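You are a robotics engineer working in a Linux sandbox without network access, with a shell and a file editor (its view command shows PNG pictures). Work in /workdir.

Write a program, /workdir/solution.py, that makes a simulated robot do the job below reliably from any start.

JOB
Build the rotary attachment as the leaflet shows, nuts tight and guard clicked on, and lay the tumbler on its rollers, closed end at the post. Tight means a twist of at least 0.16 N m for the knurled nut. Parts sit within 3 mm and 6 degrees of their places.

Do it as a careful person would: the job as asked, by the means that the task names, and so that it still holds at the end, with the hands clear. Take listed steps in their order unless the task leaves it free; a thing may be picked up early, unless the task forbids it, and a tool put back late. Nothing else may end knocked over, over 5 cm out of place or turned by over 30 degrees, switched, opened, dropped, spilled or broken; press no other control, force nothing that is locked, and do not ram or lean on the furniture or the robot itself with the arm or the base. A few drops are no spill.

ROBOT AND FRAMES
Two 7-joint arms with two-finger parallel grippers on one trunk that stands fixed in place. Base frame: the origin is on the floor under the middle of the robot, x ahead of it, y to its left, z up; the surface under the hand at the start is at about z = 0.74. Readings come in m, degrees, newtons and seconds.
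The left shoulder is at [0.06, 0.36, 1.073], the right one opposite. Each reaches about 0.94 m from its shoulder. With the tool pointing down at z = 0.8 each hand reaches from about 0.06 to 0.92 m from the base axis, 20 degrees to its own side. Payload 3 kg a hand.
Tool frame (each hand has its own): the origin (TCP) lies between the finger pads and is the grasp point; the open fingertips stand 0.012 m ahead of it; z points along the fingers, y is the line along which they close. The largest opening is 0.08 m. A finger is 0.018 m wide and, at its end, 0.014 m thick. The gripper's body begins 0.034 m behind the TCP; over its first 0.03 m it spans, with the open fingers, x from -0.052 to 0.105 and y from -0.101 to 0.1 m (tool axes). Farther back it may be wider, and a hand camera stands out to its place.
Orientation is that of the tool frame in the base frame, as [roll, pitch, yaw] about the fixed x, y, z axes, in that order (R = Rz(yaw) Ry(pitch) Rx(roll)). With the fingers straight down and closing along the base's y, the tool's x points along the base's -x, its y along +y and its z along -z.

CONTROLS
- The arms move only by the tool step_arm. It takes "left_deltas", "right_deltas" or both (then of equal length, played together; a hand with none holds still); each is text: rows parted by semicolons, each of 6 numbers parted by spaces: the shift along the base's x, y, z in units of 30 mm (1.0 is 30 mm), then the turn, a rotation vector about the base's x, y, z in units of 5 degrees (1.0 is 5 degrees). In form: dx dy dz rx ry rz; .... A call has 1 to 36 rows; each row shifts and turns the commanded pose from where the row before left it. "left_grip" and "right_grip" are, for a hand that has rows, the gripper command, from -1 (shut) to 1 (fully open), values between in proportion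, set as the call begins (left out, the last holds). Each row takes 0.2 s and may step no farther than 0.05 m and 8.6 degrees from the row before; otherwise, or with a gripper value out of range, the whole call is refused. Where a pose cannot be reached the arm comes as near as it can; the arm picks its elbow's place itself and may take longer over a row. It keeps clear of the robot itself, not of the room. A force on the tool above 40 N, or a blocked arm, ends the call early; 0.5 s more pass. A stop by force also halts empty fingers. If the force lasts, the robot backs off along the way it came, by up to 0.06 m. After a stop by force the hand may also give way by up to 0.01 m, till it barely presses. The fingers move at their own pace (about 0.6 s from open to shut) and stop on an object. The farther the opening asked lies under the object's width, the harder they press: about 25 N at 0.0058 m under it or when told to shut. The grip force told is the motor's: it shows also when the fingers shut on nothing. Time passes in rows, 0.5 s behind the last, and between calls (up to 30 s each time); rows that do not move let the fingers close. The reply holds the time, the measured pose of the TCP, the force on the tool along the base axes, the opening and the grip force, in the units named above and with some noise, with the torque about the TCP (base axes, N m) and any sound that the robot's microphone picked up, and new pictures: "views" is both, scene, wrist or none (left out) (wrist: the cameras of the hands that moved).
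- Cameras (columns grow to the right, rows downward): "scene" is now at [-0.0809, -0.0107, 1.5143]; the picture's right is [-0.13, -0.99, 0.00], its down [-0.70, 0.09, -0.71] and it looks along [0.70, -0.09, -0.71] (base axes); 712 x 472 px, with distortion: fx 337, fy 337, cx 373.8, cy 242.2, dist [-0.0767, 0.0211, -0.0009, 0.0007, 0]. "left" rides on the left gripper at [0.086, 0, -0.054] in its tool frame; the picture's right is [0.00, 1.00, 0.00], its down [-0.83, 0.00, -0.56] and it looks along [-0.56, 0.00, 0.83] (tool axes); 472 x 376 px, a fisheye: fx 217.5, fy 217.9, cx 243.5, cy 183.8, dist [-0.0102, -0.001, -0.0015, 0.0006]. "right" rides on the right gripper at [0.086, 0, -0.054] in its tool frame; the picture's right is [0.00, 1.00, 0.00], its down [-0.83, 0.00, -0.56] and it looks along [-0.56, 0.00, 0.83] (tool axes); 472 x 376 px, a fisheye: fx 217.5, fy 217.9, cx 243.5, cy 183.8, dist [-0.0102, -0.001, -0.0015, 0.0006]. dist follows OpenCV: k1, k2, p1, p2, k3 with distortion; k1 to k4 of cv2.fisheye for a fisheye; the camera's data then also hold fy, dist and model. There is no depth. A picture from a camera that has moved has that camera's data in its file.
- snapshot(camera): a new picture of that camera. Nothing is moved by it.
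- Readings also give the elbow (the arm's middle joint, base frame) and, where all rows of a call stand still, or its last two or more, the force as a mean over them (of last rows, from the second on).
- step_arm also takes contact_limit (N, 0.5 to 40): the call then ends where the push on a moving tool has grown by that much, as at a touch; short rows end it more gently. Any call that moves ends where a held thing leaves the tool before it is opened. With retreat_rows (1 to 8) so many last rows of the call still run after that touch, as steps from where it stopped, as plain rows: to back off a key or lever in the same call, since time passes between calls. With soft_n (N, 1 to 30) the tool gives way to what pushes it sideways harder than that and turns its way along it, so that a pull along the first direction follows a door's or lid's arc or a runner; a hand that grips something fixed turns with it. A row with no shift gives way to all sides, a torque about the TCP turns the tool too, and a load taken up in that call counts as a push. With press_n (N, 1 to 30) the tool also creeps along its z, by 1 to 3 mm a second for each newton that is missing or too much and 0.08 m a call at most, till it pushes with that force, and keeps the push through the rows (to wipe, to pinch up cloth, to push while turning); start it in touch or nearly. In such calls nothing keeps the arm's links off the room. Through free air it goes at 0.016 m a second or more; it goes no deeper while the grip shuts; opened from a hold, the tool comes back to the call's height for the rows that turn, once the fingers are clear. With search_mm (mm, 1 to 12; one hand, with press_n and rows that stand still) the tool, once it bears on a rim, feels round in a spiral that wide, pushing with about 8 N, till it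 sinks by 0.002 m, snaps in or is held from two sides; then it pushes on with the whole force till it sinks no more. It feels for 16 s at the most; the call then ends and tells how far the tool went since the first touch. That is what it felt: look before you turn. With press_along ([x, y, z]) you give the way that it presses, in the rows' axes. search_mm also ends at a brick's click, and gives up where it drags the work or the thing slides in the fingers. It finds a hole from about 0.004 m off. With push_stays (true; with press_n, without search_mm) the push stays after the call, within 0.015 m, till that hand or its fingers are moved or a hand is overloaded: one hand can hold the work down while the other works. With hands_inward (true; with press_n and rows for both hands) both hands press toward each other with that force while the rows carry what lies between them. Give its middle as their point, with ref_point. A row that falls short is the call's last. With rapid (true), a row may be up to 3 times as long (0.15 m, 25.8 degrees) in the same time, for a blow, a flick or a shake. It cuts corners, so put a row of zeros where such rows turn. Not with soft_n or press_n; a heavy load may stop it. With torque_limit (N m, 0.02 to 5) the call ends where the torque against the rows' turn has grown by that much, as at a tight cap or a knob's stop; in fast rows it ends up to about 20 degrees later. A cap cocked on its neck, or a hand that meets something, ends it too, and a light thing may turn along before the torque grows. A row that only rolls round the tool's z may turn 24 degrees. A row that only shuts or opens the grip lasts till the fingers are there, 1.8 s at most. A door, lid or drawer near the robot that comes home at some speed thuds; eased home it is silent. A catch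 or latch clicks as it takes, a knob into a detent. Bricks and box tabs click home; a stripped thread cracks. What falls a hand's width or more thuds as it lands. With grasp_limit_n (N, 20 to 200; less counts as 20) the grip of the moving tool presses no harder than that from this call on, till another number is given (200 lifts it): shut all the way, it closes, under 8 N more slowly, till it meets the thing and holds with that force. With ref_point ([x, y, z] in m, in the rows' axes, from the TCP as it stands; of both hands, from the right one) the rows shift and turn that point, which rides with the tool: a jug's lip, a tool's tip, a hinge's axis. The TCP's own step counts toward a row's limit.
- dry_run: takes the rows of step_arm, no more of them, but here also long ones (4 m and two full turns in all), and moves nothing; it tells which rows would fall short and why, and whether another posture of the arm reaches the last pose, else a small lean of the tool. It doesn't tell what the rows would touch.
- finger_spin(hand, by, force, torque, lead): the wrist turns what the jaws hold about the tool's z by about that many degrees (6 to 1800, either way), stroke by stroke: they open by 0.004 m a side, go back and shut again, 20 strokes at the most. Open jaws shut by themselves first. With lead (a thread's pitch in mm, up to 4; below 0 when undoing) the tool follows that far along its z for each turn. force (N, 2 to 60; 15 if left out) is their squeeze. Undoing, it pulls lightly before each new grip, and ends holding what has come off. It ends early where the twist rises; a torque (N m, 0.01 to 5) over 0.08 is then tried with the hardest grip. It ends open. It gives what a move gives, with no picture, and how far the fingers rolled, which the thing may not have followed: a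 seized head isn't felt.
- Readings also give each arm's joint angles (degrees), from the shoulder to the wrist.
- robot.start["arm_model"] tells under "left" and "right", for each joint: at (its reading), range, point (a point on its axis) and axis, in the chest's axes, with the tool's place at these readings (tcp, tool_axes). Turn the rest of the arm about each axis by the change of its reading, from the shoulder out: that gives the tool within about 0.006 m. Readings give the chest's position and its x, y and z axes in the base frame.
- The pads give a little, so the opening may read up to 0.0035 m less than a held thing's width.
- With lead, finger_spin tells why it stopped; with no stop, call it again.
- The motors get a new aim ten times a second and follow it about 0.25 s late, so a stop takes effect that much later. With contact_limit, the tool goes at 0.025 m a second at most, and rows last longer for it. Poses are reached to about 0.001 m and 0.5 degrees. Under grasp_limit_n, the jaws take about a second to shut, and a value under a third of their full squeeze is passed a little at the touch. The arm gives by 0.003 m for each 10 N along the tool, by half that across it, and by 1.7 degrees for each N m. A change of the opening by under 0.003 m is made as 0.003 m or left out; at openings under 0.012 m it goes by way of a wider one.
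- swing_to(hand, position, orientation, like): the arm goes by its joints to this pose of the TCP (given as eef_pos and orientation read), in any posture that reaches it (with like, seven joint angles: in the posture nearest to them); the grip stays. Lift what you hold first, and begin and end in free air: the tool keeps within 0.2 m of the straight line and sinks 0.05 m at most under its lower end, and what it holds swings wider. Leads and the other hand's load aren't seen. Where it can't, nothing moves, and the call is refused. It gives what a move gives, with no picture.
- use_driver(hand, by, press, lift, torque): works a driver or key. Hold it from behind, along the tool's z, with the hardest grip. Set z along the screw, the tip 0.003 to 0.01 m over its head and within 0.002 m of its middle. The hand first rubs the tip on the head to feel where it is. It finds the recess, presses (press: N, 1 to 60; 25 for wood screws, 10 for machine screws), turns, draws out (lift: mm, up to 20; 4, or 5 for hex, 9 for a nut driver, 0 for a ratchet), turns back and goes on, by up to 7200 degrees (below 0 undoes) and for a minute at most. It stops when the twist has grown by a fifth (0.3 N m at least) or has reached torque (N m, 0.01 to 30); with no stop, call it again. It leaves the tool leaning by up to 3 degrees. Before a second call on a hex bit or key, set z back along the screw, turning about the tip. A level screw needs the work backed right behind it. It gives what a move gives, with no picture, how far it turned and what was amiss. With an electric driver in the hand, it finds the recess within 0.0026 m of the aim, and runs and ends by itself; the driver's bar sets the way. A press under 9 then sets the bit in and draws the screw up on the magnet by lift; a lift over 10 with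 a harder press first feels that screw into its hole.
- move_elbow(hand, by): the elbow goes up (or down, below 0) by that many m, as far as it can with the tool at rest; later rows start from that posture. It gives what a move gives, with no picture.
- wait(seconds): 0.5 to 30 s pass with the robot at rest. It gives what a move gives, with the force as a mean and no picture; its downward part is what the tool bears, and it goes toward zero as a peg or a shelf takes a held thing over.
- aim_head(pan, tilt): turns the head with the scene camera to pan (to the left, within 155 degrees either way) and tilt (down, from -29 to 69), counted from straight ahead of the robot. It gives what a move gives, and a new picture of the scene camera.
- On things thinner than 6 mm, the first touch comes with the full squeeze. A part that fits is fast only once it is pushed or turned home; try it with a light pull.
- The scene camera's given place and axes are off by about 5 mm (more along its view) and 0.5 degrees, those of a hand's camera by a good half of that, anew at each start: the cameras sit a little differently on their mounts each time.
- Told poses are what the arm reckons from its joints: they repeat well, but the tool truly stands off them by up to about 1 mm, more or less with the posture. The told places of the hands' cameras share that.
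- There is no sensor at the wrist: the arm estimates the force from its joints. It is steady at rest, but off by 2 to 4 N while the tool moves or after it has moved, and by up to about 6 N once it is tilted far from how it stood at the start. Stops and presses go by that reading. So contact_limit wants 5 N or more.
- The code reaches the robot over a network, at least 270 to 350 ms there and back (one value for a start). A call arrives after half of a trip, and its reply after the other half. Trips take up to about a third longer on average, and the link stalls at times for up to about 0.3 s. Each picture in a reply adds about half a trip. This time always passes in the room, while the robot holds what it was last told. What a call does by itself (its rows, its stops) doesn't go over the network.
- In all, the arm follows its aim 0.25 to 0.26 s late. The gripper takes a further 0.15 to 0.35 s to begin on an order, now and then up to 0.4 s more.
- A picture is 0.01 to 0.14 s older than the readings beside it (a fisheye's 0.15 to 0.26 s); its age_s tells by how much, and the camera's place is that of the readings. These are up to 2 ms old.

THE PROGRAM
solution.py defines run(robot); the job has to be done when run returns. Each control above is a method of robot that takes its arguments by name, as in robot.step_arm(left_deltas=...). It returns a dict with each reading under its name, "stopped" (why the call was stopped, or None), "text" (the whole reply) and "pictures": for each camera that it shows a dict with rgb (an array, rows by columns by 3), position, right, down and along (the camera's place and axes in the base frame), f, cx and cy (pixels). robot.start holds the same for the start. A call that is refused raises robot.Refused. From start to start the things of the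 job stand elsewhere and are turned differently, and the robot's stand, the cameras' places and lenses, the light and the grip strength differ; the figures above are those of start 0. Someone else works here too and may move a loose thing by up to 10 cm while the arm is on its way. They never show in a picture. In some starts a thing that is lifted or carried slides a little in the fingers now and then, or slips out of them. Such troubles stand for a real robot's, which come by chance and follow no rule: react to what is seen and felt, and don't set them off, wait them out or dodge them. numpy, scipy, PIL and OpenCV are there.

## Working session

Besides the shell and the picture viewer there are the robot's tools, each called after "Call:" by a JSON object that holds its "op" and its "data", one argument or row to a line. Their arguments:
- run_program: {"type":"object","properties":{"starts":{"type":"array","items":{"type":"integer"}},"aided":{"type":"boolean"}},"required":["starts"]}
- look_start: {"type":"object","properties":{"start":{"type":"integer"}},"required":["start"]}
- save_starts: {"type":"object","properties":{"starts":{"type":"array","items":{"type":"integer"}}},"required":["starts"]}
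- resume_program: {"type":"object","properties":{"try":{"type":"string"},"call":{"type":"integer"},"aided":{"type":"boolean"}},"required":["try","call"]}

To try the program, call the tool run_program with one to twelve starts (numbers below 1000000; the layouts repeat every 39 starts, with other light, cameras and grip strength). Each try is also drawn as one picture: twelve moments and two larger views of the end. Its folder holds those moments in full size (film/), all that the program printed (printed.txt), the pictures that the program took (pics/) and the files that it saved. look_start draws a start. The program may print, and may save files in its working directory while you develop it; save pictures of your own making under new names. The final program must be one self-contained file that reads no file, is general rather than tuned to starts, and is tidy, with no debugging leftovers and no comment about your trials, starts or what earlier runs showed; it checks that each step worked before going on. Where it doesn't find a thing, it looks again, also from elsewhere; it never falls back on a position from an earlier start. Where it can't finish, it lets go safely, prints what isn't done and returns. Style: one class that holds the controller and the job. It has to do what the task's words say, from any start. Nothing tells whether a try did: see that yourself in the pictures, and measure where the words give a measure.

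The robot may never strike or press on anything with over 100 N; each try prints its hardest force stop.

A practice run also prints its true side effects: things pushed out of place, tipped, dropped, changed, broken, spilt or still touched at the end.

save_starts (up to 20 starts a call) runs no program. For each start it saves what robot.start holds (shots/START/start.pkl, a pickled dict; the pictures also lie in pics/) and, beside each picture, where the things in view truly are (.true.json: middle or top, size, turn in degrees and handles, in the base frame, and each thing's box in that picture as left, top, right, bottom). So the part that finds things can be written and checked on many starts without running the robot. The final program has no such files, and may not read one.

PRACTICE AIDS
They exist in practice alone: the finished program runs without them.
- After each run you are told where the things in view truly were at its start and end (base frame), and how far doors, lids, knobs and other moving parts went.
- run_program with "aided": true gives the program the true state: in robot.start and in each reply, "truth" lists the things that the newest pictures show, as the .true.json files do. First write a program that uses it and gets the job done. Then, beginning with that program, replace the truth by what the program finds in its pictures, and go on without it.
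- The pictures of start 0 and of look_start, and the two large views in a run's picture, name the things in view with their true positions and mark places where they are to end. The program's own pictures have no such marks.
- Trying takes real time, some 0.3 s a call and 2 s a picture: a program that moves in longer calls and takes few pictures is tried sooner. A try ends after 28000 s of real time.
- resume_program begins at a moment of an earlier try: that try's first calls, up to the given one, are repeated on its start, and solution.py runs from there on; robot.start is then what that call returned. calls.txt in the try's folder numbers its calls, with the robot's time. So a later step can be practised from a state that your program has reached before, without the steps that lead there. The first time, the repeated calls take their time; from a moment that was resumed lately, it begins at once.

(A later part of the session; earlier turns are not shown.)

```bash
cd /workdir; cat parts/c_vision.py
```

```text
# ------------------------------------------------------------------------------------------ vision

# Mean and spread of log(red / green), log(blue / green) and log brightness, against the hand's grey.
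COLOURS = {
    'blue': ((-0.30, 0.54, -0.25), (0.14, 0.20, 0.7)), 'brass': ((0.31, -0.40, -0.3), (0.14, 0.19, 0.75)),
    'red': ((1.0, 0.06, -0.2), (0.45, 0.16, 0.7)), 'yellow': ((0.16, -1.0, 0.0), (0.14, 0.42, 0.7)),
    'green': ((-0.72, -0.40, -0.35), (0.32, 0.22, 0.7)), 'black': ((0.02, 0.01, -1.3), (0.14, 0.14, 0.7)),
    'dark': ((0.2, -0.1, -1.6), (0.7, 0.5, 0.7)), 'white': ((0.005, -0.04, 0.55), (0.06, 0.065, 0.6)),
    'steel': ((-0.02, 0.03, 0.15), (0.08, 0.14, 0.6)), 'mirror': ((-0.07, 0.07, -0.15), (0.1, 0.12, 0.45)),
    'table': ((-0.11, 0.085, 0.3), (0.06, 0.065, 0.7)), 'bench': ((-0.34, -0.15, 0.2), (0.1, 0.08, 0.7)),
}
STUFFS = list(COLOURS)
RESTING = (20 * MM, 20 * MM, 0.05 * MM, 0.0005, 0.0005, 0.4)
ASKEW = (20 * MM, 20 * MM, 4 * MM, 0.3, 0.3, 0.4)
MOUNTING = (4 * MM, 4 * MM, 5 * MM, 0.008, 0.008, 0.008)
ARM_ERROR = (0.6 * MM, 0.6 * MM, 0.6 * MM, 0.0015, 0.0015, 0.0015)
PAD_BACK, PAD_TIP, PAD_THICK = -8, 9, 10
CONVINCING, CERTAIN = 0.5, 0.6


def lens_of(picture):
    return Record(f=np.array([picture['f'], picture['fy']]), centre=np.array([picture['cx'], picture['cy']]),
                  k=np.array(picture['dist'], float))


def bend(lens, off_axis):
    """The fisheye's ratio of the radius in the picture to the angle from its axis."""
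    a2, k = np.minimum(off_axis * off_axis, 2.5), lens.k
    return 1 + a2 * (k[0] + a2 * (k[1] + a2 * (k[2] + a2 * k[3])))


def camera_of(picture, tool):
    """A hand camera: its place on the tool as told, and the error of that, which calibration finds."""
    u, _, v = np.linalg.svd(np.array([picture['right'], picture['down'], picture['along']], float).T)
    return Record(mount=inverse(tool) @ frame(picture['position'], u @ v), error=np.eye(4))


def eye_of(view):
    return view.tool @ view.camera.mount @ view.camera.error


def project(view, points):
    eye = eye_of(view)
    q = (points - eye[:3, 3]) @ eye[:3, :3]
    r = np.hypot(q[..., 0], q[..., 1]) + 1e-12
    off_axis = np.arctan2(r, q[..., 2])
    return q[..., :2] * (off_axis * bend(view.lens, off_axis) / r)[..., None] * view.lens.f + view.lens.centre


def rays_of(view, pixels):
    flat = (pixels - view.lens.centre) / view.lens.f
    radius = np.linalg.norm(flat, axis=-1, keepdims=True) + 1e-12
    off_axis = radius
    for _ in range(3):
        off_axis = radius / bend(view.lens, off_axis)
    return np.concatenate([flat / radius * np.sin(off_axis), np.cos(off_axis)], -1) @ eye_of(view)[:3, :3].T


def sample(image, pixels):
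    """Bilinear values of an image at pixel positions of any shape; zero outside it."""
    flat = np.asarray(pixels, np.float32).reshape(-1, 2)
    size = len(flat)
    flat = np.concatenate([flat, np.zeros((256 - size % 256, 2), np.float32)]).reshape(-1, 256, 2)
    values = cv2.remap(image, flat, None, cv2.INTER_LINEAR, borderMode=cv2.BORDER_CONSTANT)
    return values.reshape((-1,) + image.shape[2:])[:size].reshape(np.shape(pixels)[:-1] + image.shape[2:])


def view_of(picture, camera, tool, opening):
    """A hand camera's picture made ready for use. Its lowest rows show the hand, which gives the grey."""
    rgb = np.asarray(picture['rgb'], np.float32)
    height, width = rgb.shape[:2]
    lens = lens_of(picture)
    grey = np.median(rgb[-30:-5, width // 3:2 * width // 3].reshape(-1, 3), 0)
    even = cv2.GaussianBlur(rgb / np.maximum(grey, 5), (0, 0), 0.7)
    logs = np.log(even + 0.1)
    tone = np.stack([logs[..., 0] - logs[..., 1], logs[..., 2] - logs[..., 1], np.log(even.mean(2) + 0.1)])
    inside = cv2.erode((cv2.medianBlur(rgb.max(2), 5) > 0.08 * grey.mean()).astype(np.uint8), np.ones((3, 3)))
    field = np.zeros((height, width), np.uint8)
    cv2.fillConvexPoly(field, cv2.convexHull(cv2.findNonZero(inside)), 1)
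    field = cv2.erode(field, np.ones((11, 11)), borderValue=0)
    field[int(lens.centre[1] + 0.60 * lens.f[1]):] = 0
    return Record(lens=lens, camera=camera, tool=tool, error=np.eye(4), opening=opening,
                  shade=np.sqrt(even), tone=tone, field=field.astype(np.float32), likeness={}, floor=None)


def likeness(view, stuff):
    """How much each pixel looks like a stuff, from 0 to 1."""
    if stuff not in view.likeness:
        mean, spread = (np.array(v, np.float32)[:, None, None] for v in COLOURS[stuff])
        far = (((view.tone - mean) / spread) ** 2).sum(0)
        view.likeness[stuff] = 1 / (1 + (far / 1.8) ** 3)
    return view.likeness[stuff]


def covered(view, placed, margin):
    """The pixels that (shape, pose) pairs cover, widened by some pixels."""
    mask = np.zeros(view.field.shape, np.uint8)
    for shape, pose in placed:
        for solid in shape:
            pixels = project(view, carry(pose, skin([solid], max(solid.half.max() / 4, 3 * MM))))
            pixels = pixels[np.linalg.norm(pixels - view.lens.centre, axis=1) < 1.6 * view.lens.f[0]]
            if len(pixels) > 2:
                cv2.fillConvexPoly(mask, cv2.convexHull(np.round(pixels).astype(np.int32)), 1)
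    return cv2.dilate(mask, np.ones((2 * margin + 1,) * 2)).astype(np.float32)


def open_field(view):
    """The pixels that show the room and not the hand."""
    return view.field * (1 - covered(view, [(fingers(view.opening, 2), view.tool)], 3))


def outline(view, thing, others):
    """The edges of a thing that a view should show: points, pixels, normals and the stuff on both sides."""
    eye, pose = eye_of(view)[:3, 3], thing.pose
    pixel = np.linalg.norm(middle(thing) - eye) / view.lens.f[0]
    points, tangents = creases(thing.kind.shape, carry(inverse(pose), eye), 2.2 * pixel)
    points, tangents = carry(pose, points), tangents @ pose[:3, :3].T
    pixels = project(view, points)
    keep = sample(view.field, pixels) > 0.99
    if keep.sum() < 8:
        return None
    points, tangents, pixels = points[keep], tangents[keep], pixels[keep]
    runs = (project(view, points + 0.1 * pixel * tangents) - pixels) * 10
    normals = unit(runs)[:, ::-1] * [-1, 1]
    placed = [(thing.kind.shape, pose), (fingers(view.opening, 1.5), view.tool)]
    solids = gather(placed + [(other.kind.shape, other.pose) for other in others if other is not thing])
    index, distance, face = cast(solids, eye, rays_of(view, np.vstack([pixels - 0.1 * normals, pixels + 0.1 * normals])))
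    stuff = np.where(index >= 0, solids.stuff[index], 'table').reshape(2, -1)
    owner = np.where(index >= 0, solids.owner[index], -1).reshape(2, -1)
    distance, face = distance.reshape(2, -1), face.reshape(2, -1, 3)
    near = distance.argmin(0), np.arange(len(points))
    grazing = np.abs((face[near] * unit(points - eye)).sum(1)) < 0.3
    keep = np.abs(distance[near] - np.linalg.norm(points - eye, axis=1)) < np.where(grazing, 12 * MM, 1.5 * MM)
    keep &= (owner == 0).any(0)
    keep &= (stuff[0] != stuff[1]) | ((face[0] * face[1]).sum(1) < 0.7) | (np.ptp(distance, axis=0) > 3 * MM)
    keep &= (owner[near] != 1) & ~((stuff == 'hand').any(0) & (stuff == 'black').any(0))
    if keep.sum() < 8:
        return None
    stuff[stuff == 'hand'] = 'black'
    weights = np.minimum(1, np.linalg.norm(runs, axis=1)) * np.where(stuff[0] != stuff[1], 1, 0.3)
    return Record(points=points[keep], pixels=pixels[keep], normals=normals[keep], stuff=stuff[:, keep],
                  own=(owner == 0)[:, keep], weights=weights[keep])


def edge_offsets(view, edges, span):
    """How far along its normal each expected edge lies in the picture, and how well it fits there."""
    steps = np.arange(-math.ceil(span) - 2, math.ceil(span) + 2.1, 0.5)
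    lines = edges.pixels[:, None] + steps[:, None] * edges.normals[:, None]
    shade = sample(view.shade, lines)
    slope = np.linalg.norm(shade[:, 5:-3] - shade[:, 3:-5], axis=2)
    drop = np.zeros((2,) + slope.shape, np.float32)
    inner = np.zeros_like(drop)
    for stuff in np.unique(edges.stuff):
        like = sample(likeness(view, stuff), lines)
        for side, (here, there) in enumerate(((like[:, :-8], like[:, 8:]), (like[:, 8:], like[:, :-8]))):
            rows = edges.stuff[side] == stuff
            drop[side, rows], inner[side, rows] = (here - there)[rows], here[rows]
    border = edges.stuff[0] != edges.stuff[1]
    own = (inner * edges.own[..., None]).max(0)
    colour = np.where(border[:, None], (0.3 + 0.7 * np.clip(1.5 * drop.max(0), 0, 1)) * (0.3 + 0.7 * own), 0.6 * inner.min(0))
    steps = steps[4:-4]
    crest = (slope >= np.roll(slope, 1, 1)) & (slope >= np.roll(slope, -1, 1))
    crest[:, [0, -1]] = False
    merit = crest * colour * slope / (slope + 0.025)
    best = (merit * (0.4 + slope) * np.exp(-0.5 * (steps / span) ** 2)).argmax(1).clip(1, len(steps) - 2)
    rows = np.arange(len(best))
    a, b, c = (slope[rows, best + i] for i in (-1, 0, 1))
    return steps[best] + 0.25 * np.clip((a - c) / np.minimum(a - 2 * b + c, -1e-6), -1, 1), merit[rows, best]


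def pad_edges(view):
    """The outer edges of the finger pads, which tie a camera to its tool."""
    back, tip, thick, half = PAD_BACK, PAD_TIP, PAD_THICK, 8.8
    lines = np.array([[(-half, thick, back), (half, thick, back)], [(half, thick, back), (half, thick, tip)],
                      [(half, thick, tip), (half, 1, tip)]]) * MM + view.opening / 2 * Y
    lines = carry(view.tool, np.vstack([lines, lines[:, ::-1] * [1, -1, 1]]))
    runs = np.repeat(lines[:, 1] - lines[:, 0], 8, 0)
    points = np.repeat(lines[:, 0], 8, 0) + np.tile(np.linspace(0.15, 0.85, 8), 6)[:, None] * runs
    pixels = project(view, points)
    normals = unit(project(view, points + 0.01 * runs) - pixels)[:, ::-1] * [-1, 1]
    return Record(points=points, pixels=pixels, normals=normals, stuff=np.repeat([['black'], ['table']], 48, 1),
                  own=np.repeat([[True], [False]], 48, 1), weights=np.ones(48))


def nudge(step):
    return frame(step[:3], cv2.Rodrigues(step[3:])[0])


def fit(things, views, others, spreads, spans=(6, 4, 2.5, 1.5), axes=np.eye(3), cameras=()):
    """Moves things until their edges lie on the pictures'; given cameras move on their mounts, and the arms a little.

    Each thing is held to its first pose by six spreads (shifts and turns along the given axes).
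    Afterwards it has a quality from 0 to 1 and the number of edge points that were in view.
    """
    bodies = [*things, *cameras, *(views if cameras else ())]
    slots = {id(body): slice(6 * i, 6 * i + 6) for i, body in enumerate(bodies)}
    spreads = list(spreads) + [MOUNTING] * len(cameras)
    stiffness = 1 / np.concatenate(spreads + [ARM_ERROR] * (len(bodies) - len(spreads))) ** 2
    drift = np.zeros(len(stiffness))
    for body in bodies[len(things):]:
        drift[slots[id(body)]] = np.r_[body.error[:3, 3], rotvec(body.error[:3, :3])]
    for span in spans:
        rows = []
        for thing, view in itertools.product(things + [None] * bool(cameras), views):
            edges = outline(view, thing, others) if thing else pad_edges(view)
            if edges is None:
                continue
            offset, merit = edge_offsets(view, edges, span)
            nudged = project(view, edges.points + 1e-5 * np.eye(3)[:, None]) - edges.pixels
            pull = (nudged * edges.normals).sum(2).T / 1e-5
            movers = [(thing, frame(middle(thing), axes), 1), (view, view.tool, -1)] if thing else []
            table = np.zeros((len(offset), len(drift)))
            for body, origin, sign in movers + [(view.camera, eye_of(view), -1)]:
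                if id(body) in slots:
                    lever = np.cross(edges.points - origin[:3, 3], pull)
                    table[:, slots[id(body)]] = sign * np.hstack([pull @ origin[:3, :3], lever @ origin[:3, :3]])
            rows.append((table, offset, merit, edges.weights, np.full(len(offset), id(thing))))
        if not rows:
            for thing in things:
                thing.quality, thing.support = 0, 0
            return
        table, offset, merit, share, owner = map(np.concatenate, zip(*rows))
        step = np.zeros(len(drift))
        for width in (span, span / 2, span / 3):
            weight = share * merit / (1 + ((offset - table @ step) / width) ** 2) / max(1, span / 2) ** 2
            normal = table.T @ (table * weight[:, None]) + np.diag(stiffness)
            step = np.linalg.solve(normal, table.T @ (weight * offset) - stiffness * drift)
        drift += step
        match = np.minimum(1, merit / 0.4) * np.exp(-0.5 * ((offset - table @ step) / 1.1) ** 2)
        for thing in things:
            origin, mine = frame(middle(thing), axes), owner == id(thing)
            thing.pose = origin @ nudge(step[slots[id(thing)]]) @ inverse(origin) @ thing.pose
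            thing.support = share[mine].sum()
            thing.quality = (share * match)[mine].sum() / (thing.support + 6)
        for body in bodies[len(things):]:
            body.error = body.error @ nudge(step[slots[id(body)]])
        for view in views if cameras else ():
            view.tool = view.tool @ nudge(step[slots[id(view)]])


def scan(kind, up, views, known, area, table_top=None):
    """Yields likely poses, best first, of a thing that rests with the given axis up inside ((x0, x1), (y0, y1))."""
    cell = 2 * MM if kind.radius < 0.1 else 3 * MM
    model = resting(kind, up, 0, (0, 0, 0)) if kind.sign is kind.shape else np.eye(4)
    half = int((kind.radius if kind.radius < 0.2 else 0.22) / cell) + 5
    ticks = np.arange(-half, half + 1) * cell
    heights, stuffs = from_above(kind.sign, model, ticks, ticks)
    stuff = kind.stuff if (stuffs == kind.stuff).any() else stuffs[half, half]
    core = (stuffs == stuff).astype(np.float32)
    rim = widened(core, 4) - widened(core, 1)
    pattern = core / core.sum() - 0.9 * rim / rim.sum()
    levels = [np.median(heights[core > 0]) - 2 * MM]
    if all(solid.stuff in (stuff, 'dark') for solid in kind.sign):
        depths = from_above(kind.sign, frame(turn=rot(X, 180)) @ model, ticks, -ticks)[0]
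        levels.append(2 * MM - np.median(depths[core > 0]))
    floor = np.stack(np.meshgrid(np.arange(*area[0], cell), np.arange(*area[1], cell), [TABLE], indexing='ij'), -1)[:, :, 0]
    for flat in known:
        if flat.kind in (BASE, TRAY):
            slab = flat.kind.sign[0]
            floor[gap([slab], carry(inverse(flat.pose), floor) + slab.pose[2, 3] * Z) < 0, 2] += slab.pose[2, 3] + slab.half[2]
    grid = floor + np.array(levels)[:, None, None, None] * Z
    votes, weights = np.full(floor.shape[:2], 0.0), np.full(floor.shape[:2], 0.05)
    for view in views:
        taken = covered(view, [(t.kind.shape, t.pose) for t in known if middle(t)[2] > TABLE + 0.01 and t.kind is not BASE], 1)
        pixels = project(view, grid)
        weight = sample(open_field(view) * (1 - taken), pixels).min(0)
        weight *= (0.25 / np.linalg.norm(grid[0] - eye_of(view)[:3, 3], axis=2)) ** 2
        votes += weight * sample(likeness(view, stuff), pixels).min(0)
        weights += weight
    evidence = ((votes / weights) ** 2).astype(np.float32)
    steps = 1 if kind.round and abs(up[2]) > 0.9 else int(np.clip(kind.radius / (1.2 * MM), 16, 90))
    best, yaws = np.full(evidence.shape, -1, np.float32), np.zeros(evidence.shape)
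    for yaw in np.arange(steps) * 360 / steps:
        kernel = cv2.warpAffine(pattern, cv2.getRotationMatrix2D((half, half), yaw, 1), pattern.shape)
        score = cv2.filter2D(evidence, -1, kernel, borderType=cv2.BORDER_CONSTANT)
        yaws[score > best] = yaw
        best = np.maximum(best, score)
    if table_top is not None:
        best[~under(table_top, floor)] = -1
    lowest = max(0.06, 0.3 * best.max())
    while best.max() > lowest:
        i, j = np.unravel_index(best.argmax(), best.shape)
        pose = frame(floor[i, j], rot(Z, yaws[i, j])) @ model
        yield pose
        corners = (carry(pose, skin(kind.sign, 8 * MM))[:, 1::-1] - floor[0, 0, 1::-1]) / cell
        cv2.fillConvexPoly(best, cv2.convexHull(np.round(corners).astype(np.int32)), -1)
        cv2.circle(best, (int(j), int(i)), int(0.016 / cell), -1, -1)
```

```bash
cd /workdir; cat parts/d_plan.py
```

```text
# ----------------------------------------------------------------------------- reach and clearance

DOWN = np.diag([-1.0, 1.0, -1.0])
REACH = 0.709
AREA = ((0.42, 1.04), (-0.54, 0.58))
MAP_CORNER, MAP_SIZE = np.array([0.3, -0.7]), (850, 1450)
PAD_CENTRE = 3 * MM
PUT_SPARE = 6 * MM


def pointing(yaw, lean):
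    """A tool orientation: straight down with the camera toward the robot, leaned forward, then turned."""
    return rot(Z, yaw) @ rot(Y, -lean) @ DOWN


def posture(hand, tools):
    """For tool poses: the wrist centres, their distance from the shoulder and the last joint's angle."""
    shoulder = np.array([0.06, 0.36 * HANDS[hand], 1.073])
    along = tools[..., :3, 2]
    flange = tools[..., :3, 3] - 0.21 * along
    backward = unit(shoulder - flange)
    forearm = backward + 0.5 * Z
    offset = unit(forearm - (forearm * along).sum(-1, keepdims=True) * along)
    wrist = flange + 0.088 * offset
    roll = np.degrees(np.arctan2((offset * tools[..., :3, 1]).sum(-1), (offset * tools[..., :3, 0]).sum(-1)))
    return wrist, np.linalg.norm(wrist - shoulder, axis=-1), (roll * HANDS[hand] + 225) % 360 - 225


def blend(hand, a, b, pace=0.045):
    """Poses that ease from a to b, at most a pace apart, turning the way round that the last joint allows."""
    tilts, yaws = [], []
    for pose in (a, b):
        tilt = swing(-Z, pose[:3, 2])
        upright = tilt.T @ pose[:3, :3]
        yaw = math.degrees(math.atan2(-upright[0, 1], upright[1, 1]))
        heading = math.degrees(math.atan2(pose[1, 3] - 0.36 * HANDS[hand], pose[0, 3] - 0.06))
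        expected = heading + posture(hand, pose)[2] * HANDS[hand]
        tilts.append(rotvec(tilt))
        yaws.append(expected + (yaw - expected + 180) % 360 - 180)
    turn = math.hypot(yaws[1] - yaws[0], math.degrees(np.linalg.norm(tilts[1] - tilts[0])))
    count = math.ceil(1.5 * max(np.linalg.norm(b[:3, 3] - a[:3, 3]) / pace, turn / 8, 0.1))
    times = np.arange(1, count + 1) / count
    return [frame(a[:3, 3] + t * (b[:3, 3] - a[:3, 3]),
                  cv2.Rodrigues(tilts[0] + t * (tilts[1] - tilts[0]))[0] @ rot(Z, yaws[0] + t * (yaws[1] - yaws[0])) @ DOWN)
            for t in times * times * (3 - 2 * times)]


def way_out(tool):
    """The direction nearest to straight up in which the pads slide along what they hold."""
    return unit(Z - tool[2, 1] * tool[:3, 1])


def widened(heights, radius):
    return cv2.dilate(heights, cv2.getStructuringElement(cv2.MORPH_ELLIPSE, (2 * radius + 1,) * 2))


def relief_of(things, strangers=None):
    """The height map of the table with these things on it."""
    heights = np.full(MAP_SIZE, TABLE, np.float32) if strangers is None else strangers.copy()
    for thing in things:
        key = np.round(thing.pose, 4).tobytes()
        if getattr(thing, 'relief', (None,))[0] != key:
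            points = (carry(thing.pose, thing.kind.skin)[:, :2] - MAP_CORNER) / MM
            low = np.clip(points.min(0).astype(int), 0, np.array(MAP_SIZE) - 1)
            high = np.clip(points.max(0).astype(int) + 2, low + 1, MAP_SIZE)
            xs, ys = (MAP_CORNER[i] + np.arange(low[i], high[i]) * MM for i in (0, 1))
            thing.relief = key, low, from_above(thing.kind.shape, thing.pose, xs, ys)[0]
        _, (i, j), relief = thing.relief
        patch = heights[i:i + relief.shape[0], j:j + relief.shape[1]]
        np.maximum(patch, relief, out=patch)
    return heights


def terrain(things, strangers):
    """That height map, widened by several margins, with the reach and the spare opening that plans may use."""
    heights = relief_of(things, strangers)
    near = widened(heights, 5)
    clear = widened(near, 7)
    return Record(bare=heights, close=widened(heights, 2), near=near, clear=clear, far=cv2.dilate(clear, np.ones((85, 85))),
                  slack=0, spare=10 * MM)


def tight(ground):
    """The same ground with the least margins that will do."""
    return ground if ground.slack else Record(**{**vars(ground), 'close': ground.bare, 'near': ground.close, 'slack': 1, 'spare': 4.5 * MM})


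def levelled(kind, pose, heights, eye):
    """The nearest pose in which a thing rests on a height map, slid along the line of sight."""
    up = pose[2, :3]
    if kind.round and abs(up[2]) < 0.7:
        rest = unit(up * [1, 1, 0])
    else:
        rest = np.eye(3)[np.abs(up).argmax()] * np.sign(up[np.abs(up).argmax()])
    pose = turned(pose, swing(pose[:3, :3] @ rest, Z), carry(pose, kind.middle))
    points = carry(pose, kind.skin)
    floor = np.min([under(heights, points + 2 * MM * side) for side in (X, -X, Y, -Y)], 0)
    rises = floor - points[:, 2]
    rise = rises[rises < 12 * MM].max(initial=TABLE - points[:, 2].min())
    sight = carry(pose, kind.middle) - eye
    return shifted(pose, rise * sight / sight[2])


def under(layer, points):
    """The values of a map under points."""
    i = np.clip((points[..., 0] - MAP_CORNER[0]) / MM + 0.5, 0, MAP_SIZE[0] - 1).astype(np.int32)
    j = np.clip((points[..., 1] - MAP_CORNER[1]) / MM + 0.5, 0, MAP_SIZE[1] - 1).astype(np.int32)
    return layer[i, j]


def headroom(heights, points):
    """How far the lowest of each set of points stands above a height map."""
    return (points[..., 2] - under(heights, points)).min(-1)


def spread_over(poses, points):
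    """Points carried by each of many poses."""
    poses = np.asarray(poses, np.float32)
    return points.astype(np.float32) @ poses[:, :3, :3].transpose(0, 2, 1) + poses[:, None, :3, 3]


@lru_cache(None)
def hand_points(opening_mm):
    """Points on the fingers at an opening, and points on the rest of the hand."""
    body = np.vstack([skin(HAND_BODY[:-1], 10 * MM), skin(HAND_BODY[-1:], 18 * MM)])
    return skin(fingers(opening_mm * MM), 5.5 * MM), body[gap(HAND_BODY, body) > -MM]


def crowding(tools, opening, ground):
    """A cost for how near the hand comes to things in each tool pose; infinite where it would touch."""
    tips, body = hand_points(round(opening / MM))
    tips = spread_over(tools, tips)
    rows = np.nonzero(headroom(ground.close, tips) > (0.8 - ground.slack) * MM)[0]
    tips, body = tips[rows], spread_over(tools[rows], body)
    cost = np.full(len(tools), np.inf)
    cost[rows] = (0.7 * (headroom(ground.near, tips) < 2 * MM) + 0.2 * (headroom(ground.clear, tips) < 2 * MM)
                  + np.clip(1 - headroom(ground.clear, body) / (12 * MM), 0, 1.5))
    cost[rows[headroom(ground.near, body) < (2.5 - 1.5 * ground.slack) * MM]] = np.inf
    return cost


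def rate(hand, tools, opening, ground):
    """A cost for each tool pose; infinite where the arm cannot take it or the hand would touch something."""
    wrist, stretch, roll = posture(hand, tools)
    lean = np.degrees(np.arccos(np.clip(-tools[:, 2, 2], -1, 1)))
    able = (stretch < REACH + 4 * MM * ground.slack) & (stretch > 0.3) & (np.abs(roll + 45) < 153 + 6 * ground.slack)
    able &= (lean < 68 + 6 * ground.slack) & (headroom(ground.far, wrist[:, None]) > 0.06)
    cost = np.where(able, (lean / 30) ** 2 + (np.maximum(stretch - 0.68, 0) / 0.02) ** 2 + ((roll + 40) / 190) ** 4, np.inf)
    cost[able] += crowding(tools[able], opening, ground)
    return cost


def grasps_of(kind):
    """The ways to hold a kind of thing: tool poses in its frame, with the widths and costs."""
    if not hasattr(kind, 'grasps'):
        pad = np.array([(x, 0, z) for x in range(-7, 8, 2) for z in range(-4, 11, 2)]) * MM
        found = []
        for (point, axis, width, cost), sign in itertools.product(kind.pinches, (1,) if len(kind.turns) > 1 else SIDES):
            tips, body = hand_points(width + 6)
            for lean, back in itertools.product(np.arange(-180, 180, 7.5), (0, 3, 6, 9)):
                along = rot(axis, lean) @ -Z
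                tool = frame(np.array(point) * MM - (PAD_CENTRE + back * MM) * along,
                             np.array([np.cross(sign * axis, along), sign * axis, along]).T)
                touch = (gap(kind.shape, carry(tool, pad + width * MM / 2 * Y)) < 0.5 * MM).mean()
                if (touch > 0.14 and gap(kind.shape, carry(tool, body[body[:, 2] > -0.09])).min() > 3 * MM
                        and gap(kind.shape, carry(tool, tips)).min() > 1.5 * MM):
                    found.append((tool, width * MM, cost + back / 8 + (0.12 / touch) ** 2))
        kind.grasps = Record(**dict(zip(('tool', 'width', 'cost'), map(np.array, zip(*found)))))
    return kind.grasps


def alike(kind, pose):
    """The poses in which a thing looks the same as in this one."""
    if not kind.round:
        return pose @ kind.turns
    level = math.degrees(math.atan2(pose[2, 1], pose[2, 0])) if abs(pose[2, 2]) < 0.995 else 0
    return np.array([pose @ frame(turn=rot(Z, level + a)) for a in np.arange(0, 360, 15 if abs(pose[2, 2]) > 0.5 else 5)])


def holds(hand, kind, poses, grips, widths, spare, ground):
    """For each pose of a thing and each grip on it: the least cost and the tool pose that has it."""
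    costs = np.full((len(poses), len(grips)), np.inf)
    tools = np.zeros(costs.shape + (4, 4))
    for row, pose in enumerate(poses):
        options = alike(kind, pose)[None] @ grips[:, None]
        tilt = np.degrees(np.arcsin(np.clip(np.abs(options[..., 2, 1]), 0, 1)))
        cost = np.full(tilt.shape, np.inf)
        for width in np.unique(widths):
            chosen = (widths == width)[:, None] & (tilt < 8 + 4 * ground.slack) & (options[..., 2, 2] < -0.25)
            if chosen.any():
                cost[chosen] = rate(hand, options[chosen], min(width + spare, 0.08), ground) + tilt[chosen] / 15
        costs[row], tools[row] = cost.min(1), options[np.arange(len(grips)), cost.argmin(1)]
    return costs, tools


def hold(hand, kind, pose, grip, opening, ground):
    """The best tool pose that holds a thing in this pose with this grip; None if there is none."""
    for margins in (ground, tight(ground)):
        costs, tools = holds(hand, kind, [pose], grip[None], np.array([opening]), 0, margins)
        if np.isfinite(costs[0, 0]):
            return tools[0, 0]
    return None


def free_spots(kind, up, ground, table_top, dislike, count=14):
    """Poses in which a thing can be set down on bare, level ground, in the least disliked places."""
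    upright = abs(up[2]) > 0.9
    yaws = (0,) if upright and kind.round else range(0, 180 if upright and len(kind.turns) == 2 else 360, 30)
    models = np.array([resting(kind, up, yaw, (0, 0, 0)) for yaw in yaws])
    points = spread_over(models, skin(kind.shape, 9 * MM))
    places = np.array(list(itertools.product(np.arange(0.53, 0.92, 0.012), np.arange(-0.4, 0.52, 0.012), [0])))
    places = places[under(table_top, places)]
    chosen, poses = [], []
    for place in places[np.argsort(dislike(places))]:
        if len(chosen) < count and all(np.linalg.norm(place - other) > 0.04 for other in chosen):
            floor = under(ground.bare, points + place).min(1)
            level = (under(ground.clear, points + place).max(1) < floor + MM) & (floor < TABLE + 0.015)
            level &= under(table_top, points + place).all(1)
            poses += [shifted(model, place + height * Z) for model, height in zip(models[level], floor[level])]
            chosen += [place] * int(level.any())
    return poses


def distance_from(point):
    """A dislike of places that grows with their distance from a point."""
    return lambda places: 3 * np.linalg.norm(places[..., :2] - point[:2], axis=-1)


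def grasp_costs(hand, kind, pose, spare, ground):
    """The cost of each grasp on a thing in a pose."""
    grasps = grasps_of(kind)
    return holds(hand, kind, [pose], grasps.tool, grasps.width, spare, ground)[0][0]


def leg_costs(hand, kind, known, spots, spare, ground):
    """The cost of each grasp at each spot, added to what it costs at the leg's other end; only the likeliest are tried."""
    grasps = grasps_of(kind)
    options = alike(kind, spots[0])[None] @ grasps.tool[:, None]
    steepness = np.where(np.abs(options[..., 2, 1]) < 0.14, options[..., 2, 2], 1).min(1)
    merit = np.where(steepness < -0.37, known + grasps.cost + 2 * steepness, np.inf)
    chosen = np.argsort(merit)[:min(24, np.isfinite(merit).sum())]
    costs = np.full((len(spots), len(known)), np.inf)
    if len(chosen):
        costs[:, chosen] = (known + grasps.cost)[chosen] + holds(hand, kind, spots, grasps.tool[chosen], grasps.width[chosen], spare, ground)[0]
    return costs


def floor_votes(views, things, points):
    """For each point: how many views see past it at all, see bare table, and see table or a known thing."""
    votes = np.zeros(points.shape, int)
    for view in views:
        if view.floor is None or view.floor[0] != len(things):
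            known = covered(view, [(t.kind.shape, t.pose) for t in things], 3)
            floor = np.maximum(likeness(view, 'table'), likeness(view, 'bench')) > 0.4
            plain = np.maximum(floor | (likeness(view, 'yellow') > 0.3), known)
            view.floor = len(things), np.dstack([open_field(view), floor * (1 - known), plain]).astype(np.float32)
        seen = sample(view.floor[1], project(view, points)) > 0.5
        votes += seen & seen[..., :1] & (np.linalg.norm(points - eye_of(view)[:3, 3], axis=-1, keepdims=True) < 0.55)
    return votes


def coarse_grid():
    xs, ys = (MAP_CORNER[i] + np.arange(2, MAP_SIZE[i], 4) * MM for i in (0, 1))
    return np.stack(np.meshgrid(xs, ys, [TABLE], indexing='ij'), -1)[:, :, 0]


def full_size(layer):
    return cv2.resize(layer, MAP_SIZE[::-1], interpolation=cv2.INTER_NEAREST)


def table_outline(views):
    """A map of where the table top is."""
    votes = floor_votes(views, [], coarse_grid())
    bare = cv2.morphologyEx((votes[..., 1] > 0.6 * votes[..., 0]).astype(np.uint8), cv2.MORPH_OPEN, np.ones((5, 5)))
    top = np.zeros(bare.shape, np.uint8)
    cv2.fillConvexPoly(top, cv2.convexHull(cv2.findNonZero(bare)), 1)
    return full_size(cv2.erode(top, np.ones((3, 3)))) > 0


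def carve(views, things, table_top):
    """A height map of whatever else stands on the table: the space through which no view sees past."""
    grid = coarse_grid()
    votes = floor_votes(views, things, grid)
    standing = (under(table_top, grid) & (votes[..., 0] > 1) & (votes[..., 2] == 0)).astype(np.uint8)
    standing = cv2.morphologyEx(standing, cv2.MORPH_OPEN, np.ones((3, 3))) > 0
    heights = np.full(standing.shape, TABLE, np.float32)
    for level in np.arange(1, 20) * 0.01:
        heights[standing] = TABLE + level
        above = floor_votes(views, things, grid[standing] + level * Z)
        standing[standing] = (above[:, 0] > 0) & (above[:, 2] == 0)
    return full_size(heights)
```

```bash
cd /workdir; cat parts/e_job.py
```

```text
# ----------------------------------------------------------------------------------------- the job

CAMERA_ON_TOOL = np.array([0.086, 0, -0.054]), unit([-0.56, 0, 0.83])
AS_TAKEN = (2 * MM, 0.2 * MM, 0.06 * MM, 0.001, 0.001, 0.002)
SLID = (4 * MM, 0.2 * MM, 3 * MM, 0.002, 0.1, 0.002)
STAYING = (3 * MM, 3 * MM, 0.5 * MM, 0.0015, 0.0015, 0.03)
ON_PINS = (1 * MM, 1 * MM, 3 * MM, 0.04, 0.04, 0.03)
NEAR_SPANS = (12, 8, 5, 3, 1.5)
HOVER = 55 * MM
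HOP_COST = 3.5
THREAD = NUT.entry[2]
NUT_OPEN, NUT_SOFT = 31 * MM, 19.5 * MM
NUT_TWIST = 0.16


class RotaryBuilder:
    """Drives the two arms through the leaflet's steps. A step that goes wrong raises RuntimeError."""

    def __init__(self, robot):
        self.robot = robot
        self.reply = robot.start
        self.cameras = {}
        self.aims = {hand: self.tool(hand) for hand in HANDS}
        self.things = []
        self.base = None
        self.table_top = None
        self.strangers = None
        self.working = None
        self.held = None

    def note(self, text):
        print(f'{self.reply["clock"]:6.1f} s  {text}')

    # Moving

    def tool(self, hand):
        turn = Rotation.from_euler('xyz', self.reply[f'{hand}_orientation'], degrees=True)
        return frame(self.reply[f'{hand}_eef_pos'], turn.as_matrix())

    def opening(self, hand):
        return self.reply[f'{hand}_width']

    def play(self, hand, poses, opening=None, look=False, **options):
        """Steps a hand through poses, a row each. Tells whether it got through without a stop."""
        poses = list(poses) + [poses[-1]] * look
        if opening is not None:
            options[f'{hand}_grip'] = float(np.clip(opening / 0.04 - 1, -1, 1))
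        for first in range(0, len(poses), 36):
            path = [self.aims[hand]] + poses[first:first + 36]
            rows = [np.r_[(b[:3, 3] - a[:3, 3]) / 0.03, np.degrees(rotvec(b[:3, :3] @ a[:3, :3].T)) / 5]
                    for a, b in zip(path, path[1:])]
            options[f'{hand}_deltas'] = ';'.join(' '.join(f'{v:.4f}' for v in row) for row in rows)
            if look and first + 36 >= len(poses):
                options['views'] = 'wrist'
            try:
                self.reply = self.robot.step_arm(**options)
            except self.robot.Refused as refusal:
                raise RuntimeError(f'a move was refused: {refusal}')
            self.follow(hand, path, 'press_n' in options or 'soft_n' in options)
            if self.held:
                self.held.pose = self.tool(hand) @ self.held.in_hand
                if self.opening(hand) < self.held.width - 5 * MM:
                    raise RuntimeError(f'the {self.held.kind.name} slipped out of the fingers')
            if self.reply['stopped']:
                return False
        return True

    def follow(self, hand, path, yielding):
        """Keeps track of the commanded pose, which the tool misses by a little each time."""
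        tool, aim = self.tool(hand), path[-1]
        miss = tool[:3, 3] - aim[:3, 3]
        if "row's line" in self.reply['text']:
            way = unit(aim[:3, 3] - path[0][:3, 3])
            self.aims[hand] = shifted(aim, way * (miss @ way))
        elif yielding or self.reply['stopped'] or 'measured one' in self.reply['text'] or np.linalg.norm(miss) > 0.012:
            self.aims[hand] = tool
        elif np.linalg.norm(miss) < 2 * MM:
            turn = cv2.Rodrigues(0.25 * rotvec(tool[:3, :3] @ aim[:3, :3].T))[0]
            self.aims[hand] = frame(aim[:3, 3] + 0.25 * miss, turn @ aim[:3, :3])
        else:
            self.aims[hand] = aim

    def move(self, hand, pose, pace=0.045, **options):
        return self.play(hand, blend(hand, self.aims[hand], pose, pace), **options)

    def grip(self, hand, opening, rows=1):
        self.play(hand, [self.aims[hand]] * rows, opening)

    def home_in(self, hand, *poses):
        """Moves slowly through some poses nearby."""
        stops = [self.aims[hand], *poses]
        if not self.play(hand, [pose for a, b in zip(stops, stops[1:]) for pose in blend(hand, a, b, 0.02)]):
            raise RuntimeError(f'the {hand} hand was stopped: {self.reply["stopped"]}')

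    def others(self, *excepted):
        return [thing for thing in self.things if all(thing is not other for other in excepted)]

    def ground(self, *without):
        return terrain(self.others(self.held, *without), self.strangers)

    def travel(self, hand, goal, opening=None, look=False):
        """Takes a hand up, over everything on the way, and down to a pose."""
        if self.working not in (None, hand):
            self.park(self.working)
        self.working = hand
        start = self.aims[hand]
        points = np.vstack(hand_points(round(max(self.opening(hand), opening or 0) / MM)))
        if self.held:
            points = np.vstack([points, carry(self.held.in_hand, self.held.kind.skin)])
        corners = [start, goal]
        if np.linalg.norm(goal[:2, 3] - start[:2, 3]) > 6 * MM or np.linalg.norm(rotvec(goal[:3, :3] @ start[:3, :3].T)) > 0.1:
            track, ground = np.array([start] + blend(hand, start, goal, 0.012)), self.ground()
            room = np.minimum(headroom(ground.clear, spread_over(track, points)) - 15 * MM,
                              headroom(ground.far, posture(hand, track)[0][:, None]) - 0.06)
            if room.min() < 0:
                level = (track[:, 2, 3] - room).max()
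                corners[1:1] = [shifted(pose, (level - pose[2, 3]) * Z) for pose in corners if pose[2, 3] < level]
        path = [pose for a, b in zip(corners, corners[1:]) for pose in blend(hand, a, b)]
        if not self.play(hand, path, opening, look):
            raise RuntimeError(f'the {hand} hand was stopped on its way: {self.reply["stopped"]}')
        if np.linalg.norm(self.tool(hand)[:3, 3] - goal[:3, 3]) > 0.01:
            raise RuntimeError(f'the {hand} hand did not get to its place')

    def park(self, hand):
        self.working = hand
        self.travel(hand, frame((0.42, 0.45 * HANDS[hand], 1.0), pointing(0, 0)))
        self.working = None

    # Looking

    def view(self, hand):
        """The newest picture of a hand's camera."""
        if hand not in (self.reply.get('pictures') or {}):
            self.reply = {**self.reply, **self.robot.snapshot(camera=hand)}
        picture, tool = self.reply['pictures'][hand], self.tool(hand)
        return view_of(picture, self.cameras.setdefault(hand, camera_of(picture, tool)), tool, self.opening(hand))

    def look_at(self, hand, point, yaw, distance=0.28):
        """A view of a point, from as near to the asked side as the arm allows; None if it allows none."""
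        tools, costs = [], []
        for turn, lean, away in itertools.product(range(-90, 91, 15), (-15, 0, 15), (1, 1.2, 1.5)):
            R = pointing(yaw + turn, lean)
            tools.append(frame(point - R @ (CAMERA_ON_TOOL[0] + away * distance * CAMERA_ON_TOOL[1]), R))
            costs.append(abs(turn) / 25 + 6 * (away - 1))
        tools = np.array(tools)
        tools[:, 2, 3] = np.maximum(tools[:, 2, 3], TABLE + (0.09 if self.strangers is not None else 0.17))
        costs = costs + rate(hand, np.array([shifted(tool, -0.025 * Z) for tool in tools]), 0.08, self.ground())
        if not np.isfinite(costs.min()):
            return None
        self.travel(hand, tools[costs.argmin()], 0.08, look=True)
        return self.view(hand)

    def locate(self, thing, views, spans, askew=False):
        """Fits a loose thing to the views: level on what it stands on, or askew if that matches clearly better."""
        kind, others = thing.kind, self.others(thing)
        eye = np.mean([eye_of(view)[:3, 3] for view in views], 0)
        free = Record(kind=kind, pose=thing.pose, quality=0)
        if askew or kind.loose:
            fit([free], views, others, [ASKEW], spans)
        level = Record(kind=kind, pose=free.pose)
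        if kind.seats:
            level.pose = levelled(kind, free.pose, relief_of(others), eye)
        fit([level], views, others, [RESTING], spans)
        best = level if level.quality > free.quality - 0.04 else free
        thing.pose, thing.quality, thing.support = best.pose, best.quality, best.support

    def seek(self, kind, views, wanted, area=AREA, thorough=False):
        """Up to so many things of a kind that these views show and that are not known yet, best first."""
        found = []
        for up in kind.rests:
            symmetric = abs(up[2]) > 0.9 and (len(kind.turns) > 1 or kind is LEAFLET)
            good = 0
            for guess in itertools.islice(scan(kind, up, views, self.things, area, self.table_top), wanted + 4):
                tried = [Record(kind=kind, pose=turned(guess, rot(Z, flip), carry(guess, kind.pivot)), seat=None)
                         for flip in ((0,) if symmetric else (0, 180))]
                for thing in tried:
                    self.locate(thing, views, (10, 6, 4), thorough)
                    if thing.quality > 0.6 * CONVINCING:
                        self.locate(thing, views, (4, 2.5, 1.5), thorough)
                best = max(tried, key=lambda thing: thing.quality)
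                best.quality -= 0.04 * (up is not kind.rests[0])
                if best.quality > CONVINCING and not any(overlap(best, other) for other in self.loose(kind) + self.seated(kind)):
                    rivals = [other for other in found if overlap(best, other)]
                    if all(other.quality < best.quality for other in rivals):
                        found = [other for other in found if not overlap(best, other)] + [best]
                    good += best.quality > CERTAIN
                if good >= wanted:
                    break
            if good >= wanted and not (kind.loose or thorough):
                break
        return sorted(found, key=lambda thing: -thing.quality)[:wanted]

    def hunt(self, kind, near):
        """Looks for one more thing of a kind: from several sides around a point, then all over the table."""
        around = np.clip([(near[i] - 0.18, near[i] + 0.18) for i in (0, 1)], *np.transpose(AREA)[..., None])
        rounds = [(around, [(near[0], near[1], yaw) for yaw in (0, 70, -70)])]
        rounds += [(AREA, [(x, y, yaw) for x, yaw in ((0.6, 45), (0.85, 0), (0.7, -45))]) for y in (0.05, 0.35, -0.25)]
        for area, stops in rounds:
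            views = []
            for x, y, yaw in stops:
                hand = 'left' if y > 0.05 or (y > -0.1 and self.working == 'left') else 'right'
                views += filter(None, [self.look_at(hand, np.array([x, y, TABLE]), yaw)])
                if len(views) > 1 and (found := self.seek(kind, views, 1, area, thorough=True)):
                    if found[0].quality > CERTAIN or yaw < 0:
                        self.things += found
                        reach = (middle(found[0])[1::-1] - MAP_CORNER[::-1]) / MM
                        cv2.circle(self.strangers, reach.astype(int).tolist(), int(kind.radius / MM) + 15, TABLE, -1)
                        return
        raise RuntimeError(f'no {kind.name} was found')

    def survey(self):
        """Looks over the table from all sides of the base."""
        views = [self.view(hand) for hand in HANDS]
        further = [(hand, np.array([x, 0.15 * side, TABLE])) for x in (0.75, 0.6, 0.9) for hand, side in HANDS.items()]
        while not self.find_base(views):
            if not further:
                raise RuntimeError('the base was not found')
            views += filter(None, [self.look_at(*further.pop(0), 0, 0.4)])
        centre = self.base.pose[:3, 3]
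        stations = {'right': (((-0.02, -0.30), 0), ((-0.02, -0.12), 80), ((-0.12, -0.12), 40), ((-0.04, -0.05), -15)),
                    'left': (((0.04, 0.30), 0), ((-0.12, 0.30), 20), ((-0.10, 0.10), -85), ((-0.03, 0.08), 0))}
        self.map_table([view for hand, stops in stations.items() for offset, yaw in stops
                        if (view := self.look_at(hand, centre + (*offset, 0), yaw))])

    def find_base(self, views):
        ways = [Record(kind=BASE, pose=guess @ frame(turn=rot(Z, flip)), seat=None)
                for guess in itertools.islice(scan(BASE, Z, views, [], AREA), 1) for flip in (0, 180)]
        for way in ways:
            fit([way], views, [], [RESTING], spans=(12, 8, 5, 3))
        ways = [way for way in ways if way.quality > 0.2]
        if ways:
            self.base = max(ways, key=lambda way: way.quality)
            self.things = [self.base]
        return bool(ways)

    def map_table(self, views):
        """Calibrates the hand cameras on the base, then finds the parts and whatever else stands about."""
        cameras = list(self.cameras.values())
        self.find_base(views)
        fit(self.things, views, [], [RESTING], spans=(8, 6, 4, 2.5, 1.5), cameras=cameras)
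        if self.base.quality < CONVINCING:
            raise RuntimeError('the base was not recognised')
        self.things += self.seek(LEAFLET, views, 1, ((self.base.pose[0, 3] + 0.06, AREA[0][1] + 0.05), AREA[1]))
        self.table_top = table_outline(views)
        for kind in (TRAY, ROLLER, TUMBLER, MOTOR, GUARD, BAR, POST, BLOCK, NUT):
            self.things += self.seek(kind, views, len(kind.seats) or 1)
        for roller in self.loose(ROLLER):
            if roller.pose[2, 3] > TABLE + 0.018:
                yaw = math.degrees(math.atan2(roller.pose[1, 2], roller.pose[0, 2]))
                self.things.append(Record(kind=CRADLE, pose=frame((*roller.pose[:2, 3], TABLE), rot(Z, yaw)), seat=None))
        sure = [thing for thing in self.things if any(thing.kind is kind for kind in (BASE, TRAY, BLOCK, MOTOR, GUARD, POST))]
        fit(sure, views, self.things, [RESTING] * len(sure), spans=(2.5, 1.5), cameras=cameras)
        self.strangers = carve(views, self.things, self.table_top)

    def loose(self, kind):
        return [thing for thing in self.things if thing.kind is kind and thing.seat is None]

    def seated(self, kind=None):
        return [thing for thing in self.things if thing.seat is not None and (kind is None or thing.kind is kind)]

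    def sight_base(self, views):
        """Brings the place of the base, and of all that sits on it, up to date."""
        fixed = [thing for thing in self.seated() if not thing.kind.round]
        shape = BASE.shape + [moved(solid, thing.seat) for thing in fixed for solid in thing.kind.shape]
        yaw = math.degrees(math.atan2(self.base.pose[1, 0], self.base.pose[0, 0]))
        whole = Record(kind=Record(shape=shape, middle=BASE.middle), pose=frame((*self.base.pose[:2, 3], TABLE), rot(Z, yaw)))
        fit([whole], views, self.others(self.base, *fixed), [STAYING], (8, 5, 3, 1.5))
        if whole.quality < 0.8 * CONVINCING:
            tries = [Record(kind=whole.kind, pose=guess @ frame(turn=rot(Z, flip)))
                     for guess in [self.base.pose, *itertools.islice(scan(BASE, Z, views, [], AREA), 1)] for flip in (0, 180)]
            for other in tries:
                fit([other], views, self.others(self.base, *self.seated()), [RESTING], (25, 16, 10, 6, 3, 1.5))
            whole = max(tries, key=lambda other: other.quality)
            if whole.quality < CONVINCING:
                return False
        self.base.pose, self.base.quality = whole.pose, whole.quality
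        for thing in self.seated():
            thing.pose = self.base.pose @ thing.seat
        return True

    def sight_held(self, view):
        """Finds how the held thing sits in the fingers: as it was taken, unless the view shows that it slid."""
        thing, axes = self.held, view.tool[:3, :3] @ self.held.axes
        best = Record(kind=thing.kind, pose=view.tool @ thing.in_hand)
        fit([best], [view], self.others(thing), [AS_TAKEN], NEAR_SPANS, axes)
        needed = best.quality + 0.06
        for down, across, turn in itertools.product((0, 5, 10), (0, 6, -6), (0, 12, -12, 25, -25)):
            slid = frame((across * MM, 0, down * MM), rot(Y, turn))
            guess = Record(kind=thing.kind, pose=view.tool @ slid @ thing.in_hand)
            fit([guess], [view], self.others(thing), [SLID], NEAR_SPANS, axes)
            if guess.quality > needed:
                best, needed = guess, guess.quality + 0.02
            if best.quality > CERTAIN:
                break
        thing.quality = best.quality
        if best.quality < 0.8 * CONVINCING:
            raise RuntimeError(f'the {thing.kind.name} is not seen clearly in the fingers')
        thing.pose, thing.in_hand = best.pose, inverse(view.tool) @ best.pose

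    # Planning

    def cheapest(self, hand, thing, costs, targets, ground, final=False):
        """The leg with the least of these costs, which are given by target and grasp."""
        target, grasp = np.unravel_index(costs.argmin(), costs.shape)
        grasps = grasps_of(thing.kind)
        leg = Record(cost=costs.min() + 0.3 * (self.working not in (None, hand)), hand=hand, thing=thing, ground=ground,
                     grip=grasps.tool[grasp], width=grasps.width[grasp], target=targets[target], final=final)
        leg.tools = [hold(hand, thing.kind, pose, leg.grip, leg.width + spare, ground)
                     for pose, spare in ((thing.pose, ground.spare), (leg.target, PUT_SPARE))]
        return leg

    def route(self, thing, goal, ground):
        """The first leg of the cheapest way to a goal: straight there, or by way of a spot on the table."""
        kind = thing.kind
        picks = {hand: grasp_costs(hand, kind, thing.pose, ground.spare, ground) for hand in HANDS}
        puts = {hand: grasp_costs(hand, kind, goal, PUT_SPARE, ground) for hand in HANDS}
        tilt = 0 if kind is ROLLER or kind is TUMBLER else angle(thing.pose[2, :3], goal[2, :3])
        extra = grasps_of(kind).cost + 2 * HOP_COST * (tilt > 12)
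        legs = [self.cheapest(hand, thing, (picks[hand] + puts[hand] + extra)[None], [goal], ground, True) for hand in HANDS]
        if min(leg.cost for leg in legs) > HOP_COST + 2 and np.isfinite([*puts.values()]).any():
            dislike = distance_from(np.array([0.68, np.clip((middle(thing)[1] + goal[1, 3]) / 2, -0.05, 0.15)]))
            for up in kind.rests:
                if (up is kind.rests[0] or angle(up, Z) < tilt - 30) and (spots := free_spots(kind, up, ground, self.table_top, dislike)):
                    onward = np.min([leg_costs(hand, kind, puts[hand], spots, ground.spare, ground).min(1) for hand in HANDS], 0)
                    onward = np.minimum(onward, 25 + angle(up, kind.rests[0]) / 10) + dislike(np.array(spots)[:, :3, 3]) + HOP_COST
                    legs += [self.cheapest(hand, thing, leg_costs(hand, kind, picks[hand], spots, PUT_SPARE, ground) + onward[:, None],
                                           spots, ground) for hand in HANDS]
        best = min(legs, key=lambda leg: leg.cost)
        if not best.final:
            best.tools += self.cheapest(hand := min(HANDS, key=lambda h: puts[h].min()), thing, puts[hand][None], [goal], ground).tools[1:]
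        return best

    def aside(self, thing, busy, ground):
        """A leg that takes a thing away from some busy points, and from where work is still to be done."""
        kind = thing.kind
        work = [middle(other) for other in self.others(thing) if other.kind.seats and other.seat is None]
        work = np.array(work + [carry(self.base.pose, (u * MM, 0, 0)) for u in ROWS * 2 + (-113,)] + list(busy) * 3)

        def dislike(places):
            nearness = np.maximum(0, 1 - np.linalg.norm(places[:, None, :2] - work[:, :2], axis=2) / 0.18) ** 2
            return 15 * nearness.sum(1) + distance_from(middle(thing))(places) + 15 * np.maximum(0, places[:, 0] - 0.78)

        spots = free_spots(kind, kind.rests[0], ground, self.table_top, dislike, 24)
        legs = [self.cheapest(hand, thing, dislike(np.array(spots)[:, :3, 3])[:, None]
                              + leg_costs(hand, kind, grasp_costs(hand, kind, thing.pose, ground.spare, ground), spots, PUT_SPARE, ground),
                              spots, ground) for hand in HANDS if spots]
        return min(legs, key=lambda leg: leg.cost, default=Record(cost=np.inf))

    def clear_plan(self, solve, kind):
        """What solve(ground maker) plans, unless a tall loose part should make way first: then the leg that moves it."""
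        best = Record(cost=np.inf)
        for ground in (self.ground, lambda *without: tight(self.ground(*without)),
                       lambda *without: tight(terrain(self.others(*without), None))):
            best = min(best, solve(ground), key=lambda plan: plan.cost)
            if best.cost > HOP_COST + 3:
                tall = [thing for thing in self.things if thing.kind.seats and thing.kind is not kind and thing.seat is None
                        and carry(thing.pose, thing.kind.skin)[:, 2].max() > TABLE + 0.03]
                free = solve(lambda *without: ground(*without, *tall))
                for thing in sorted(tall, key=lambda t: -middle(t)[2]) if free.cost + HOP_COST + 2 < best.cost else ():
                    if np.isinf(crowding(np.array(free.tools), free.width + PUT_SPARE, terrain([thing], None))).any():
                        leg = self.aside(thing, [tool[:3, 3] for tool in free.tools[:1] + free.tools[-1:]], ground(thing))
                        if np.isfinite(leg.cost):
                            return leg
            if best.cost < 25:
                break
        if np.isinf(best.cost):
            raise RuntimeError(f'no hand has room for the {kind.name}')
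        return best

    def plan(self, kind, goal):
        """The next leg toward having one of the loose things of a kind at a goal."""
        def solve(ground):
            best = Record(cost=np.inf)
            for thing in sorted(self.loose(kind), key=lambda t: np.linalg.norm(middle(t) - goal[:3, 3])):
                if best.cost > HOP_COST + 2:
                    best = min(best, self.route(thing, goal, ground(thing)), key=lambda leg: leg.cost)
            return best

        if not self.loose(kind):
            self.hunt(kind, self.base.pose[:3, 3])
        return self.clear_plan(solve, kind)

    def stroke(self, nut, ground):
        """The longest clockwise stroke on a seated nut: a hand and its tool poses, ten degrees apart."""
        grasps, options = grasps_of(NUT), []
        for hand, (grip, cost) in itertools.product(HANDS, zip(grasps.tool, grasps.cost)):
            if grip[2, 2] < -0.75:
                tools = np.array([frame(nut.pose[:3, 3], rot(Z, -yaw)) @ grip for yaw in range(0, 720, 10)])
                able = np.tile(np.isfinite(rate(hand, tools[:36], NUT_OPEN, ground)), 2)
                first, count = max(((i, np.argmin(np.r_[able[i:i + 28], False])) for i in range(36)), key=lambda run: run[1])
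                cost += (70 / (count - 1) if count > 3 else np.inf) + 6 * (1 + grip[2, 2]) + 0.3 * (hand != self.working)
                options.append(Record(cost=cost, hand=hand, tools=list(tools[first:first + count]), width=0.022, thing=nut))
        return min(options, key=lambda option: option.cost)
```

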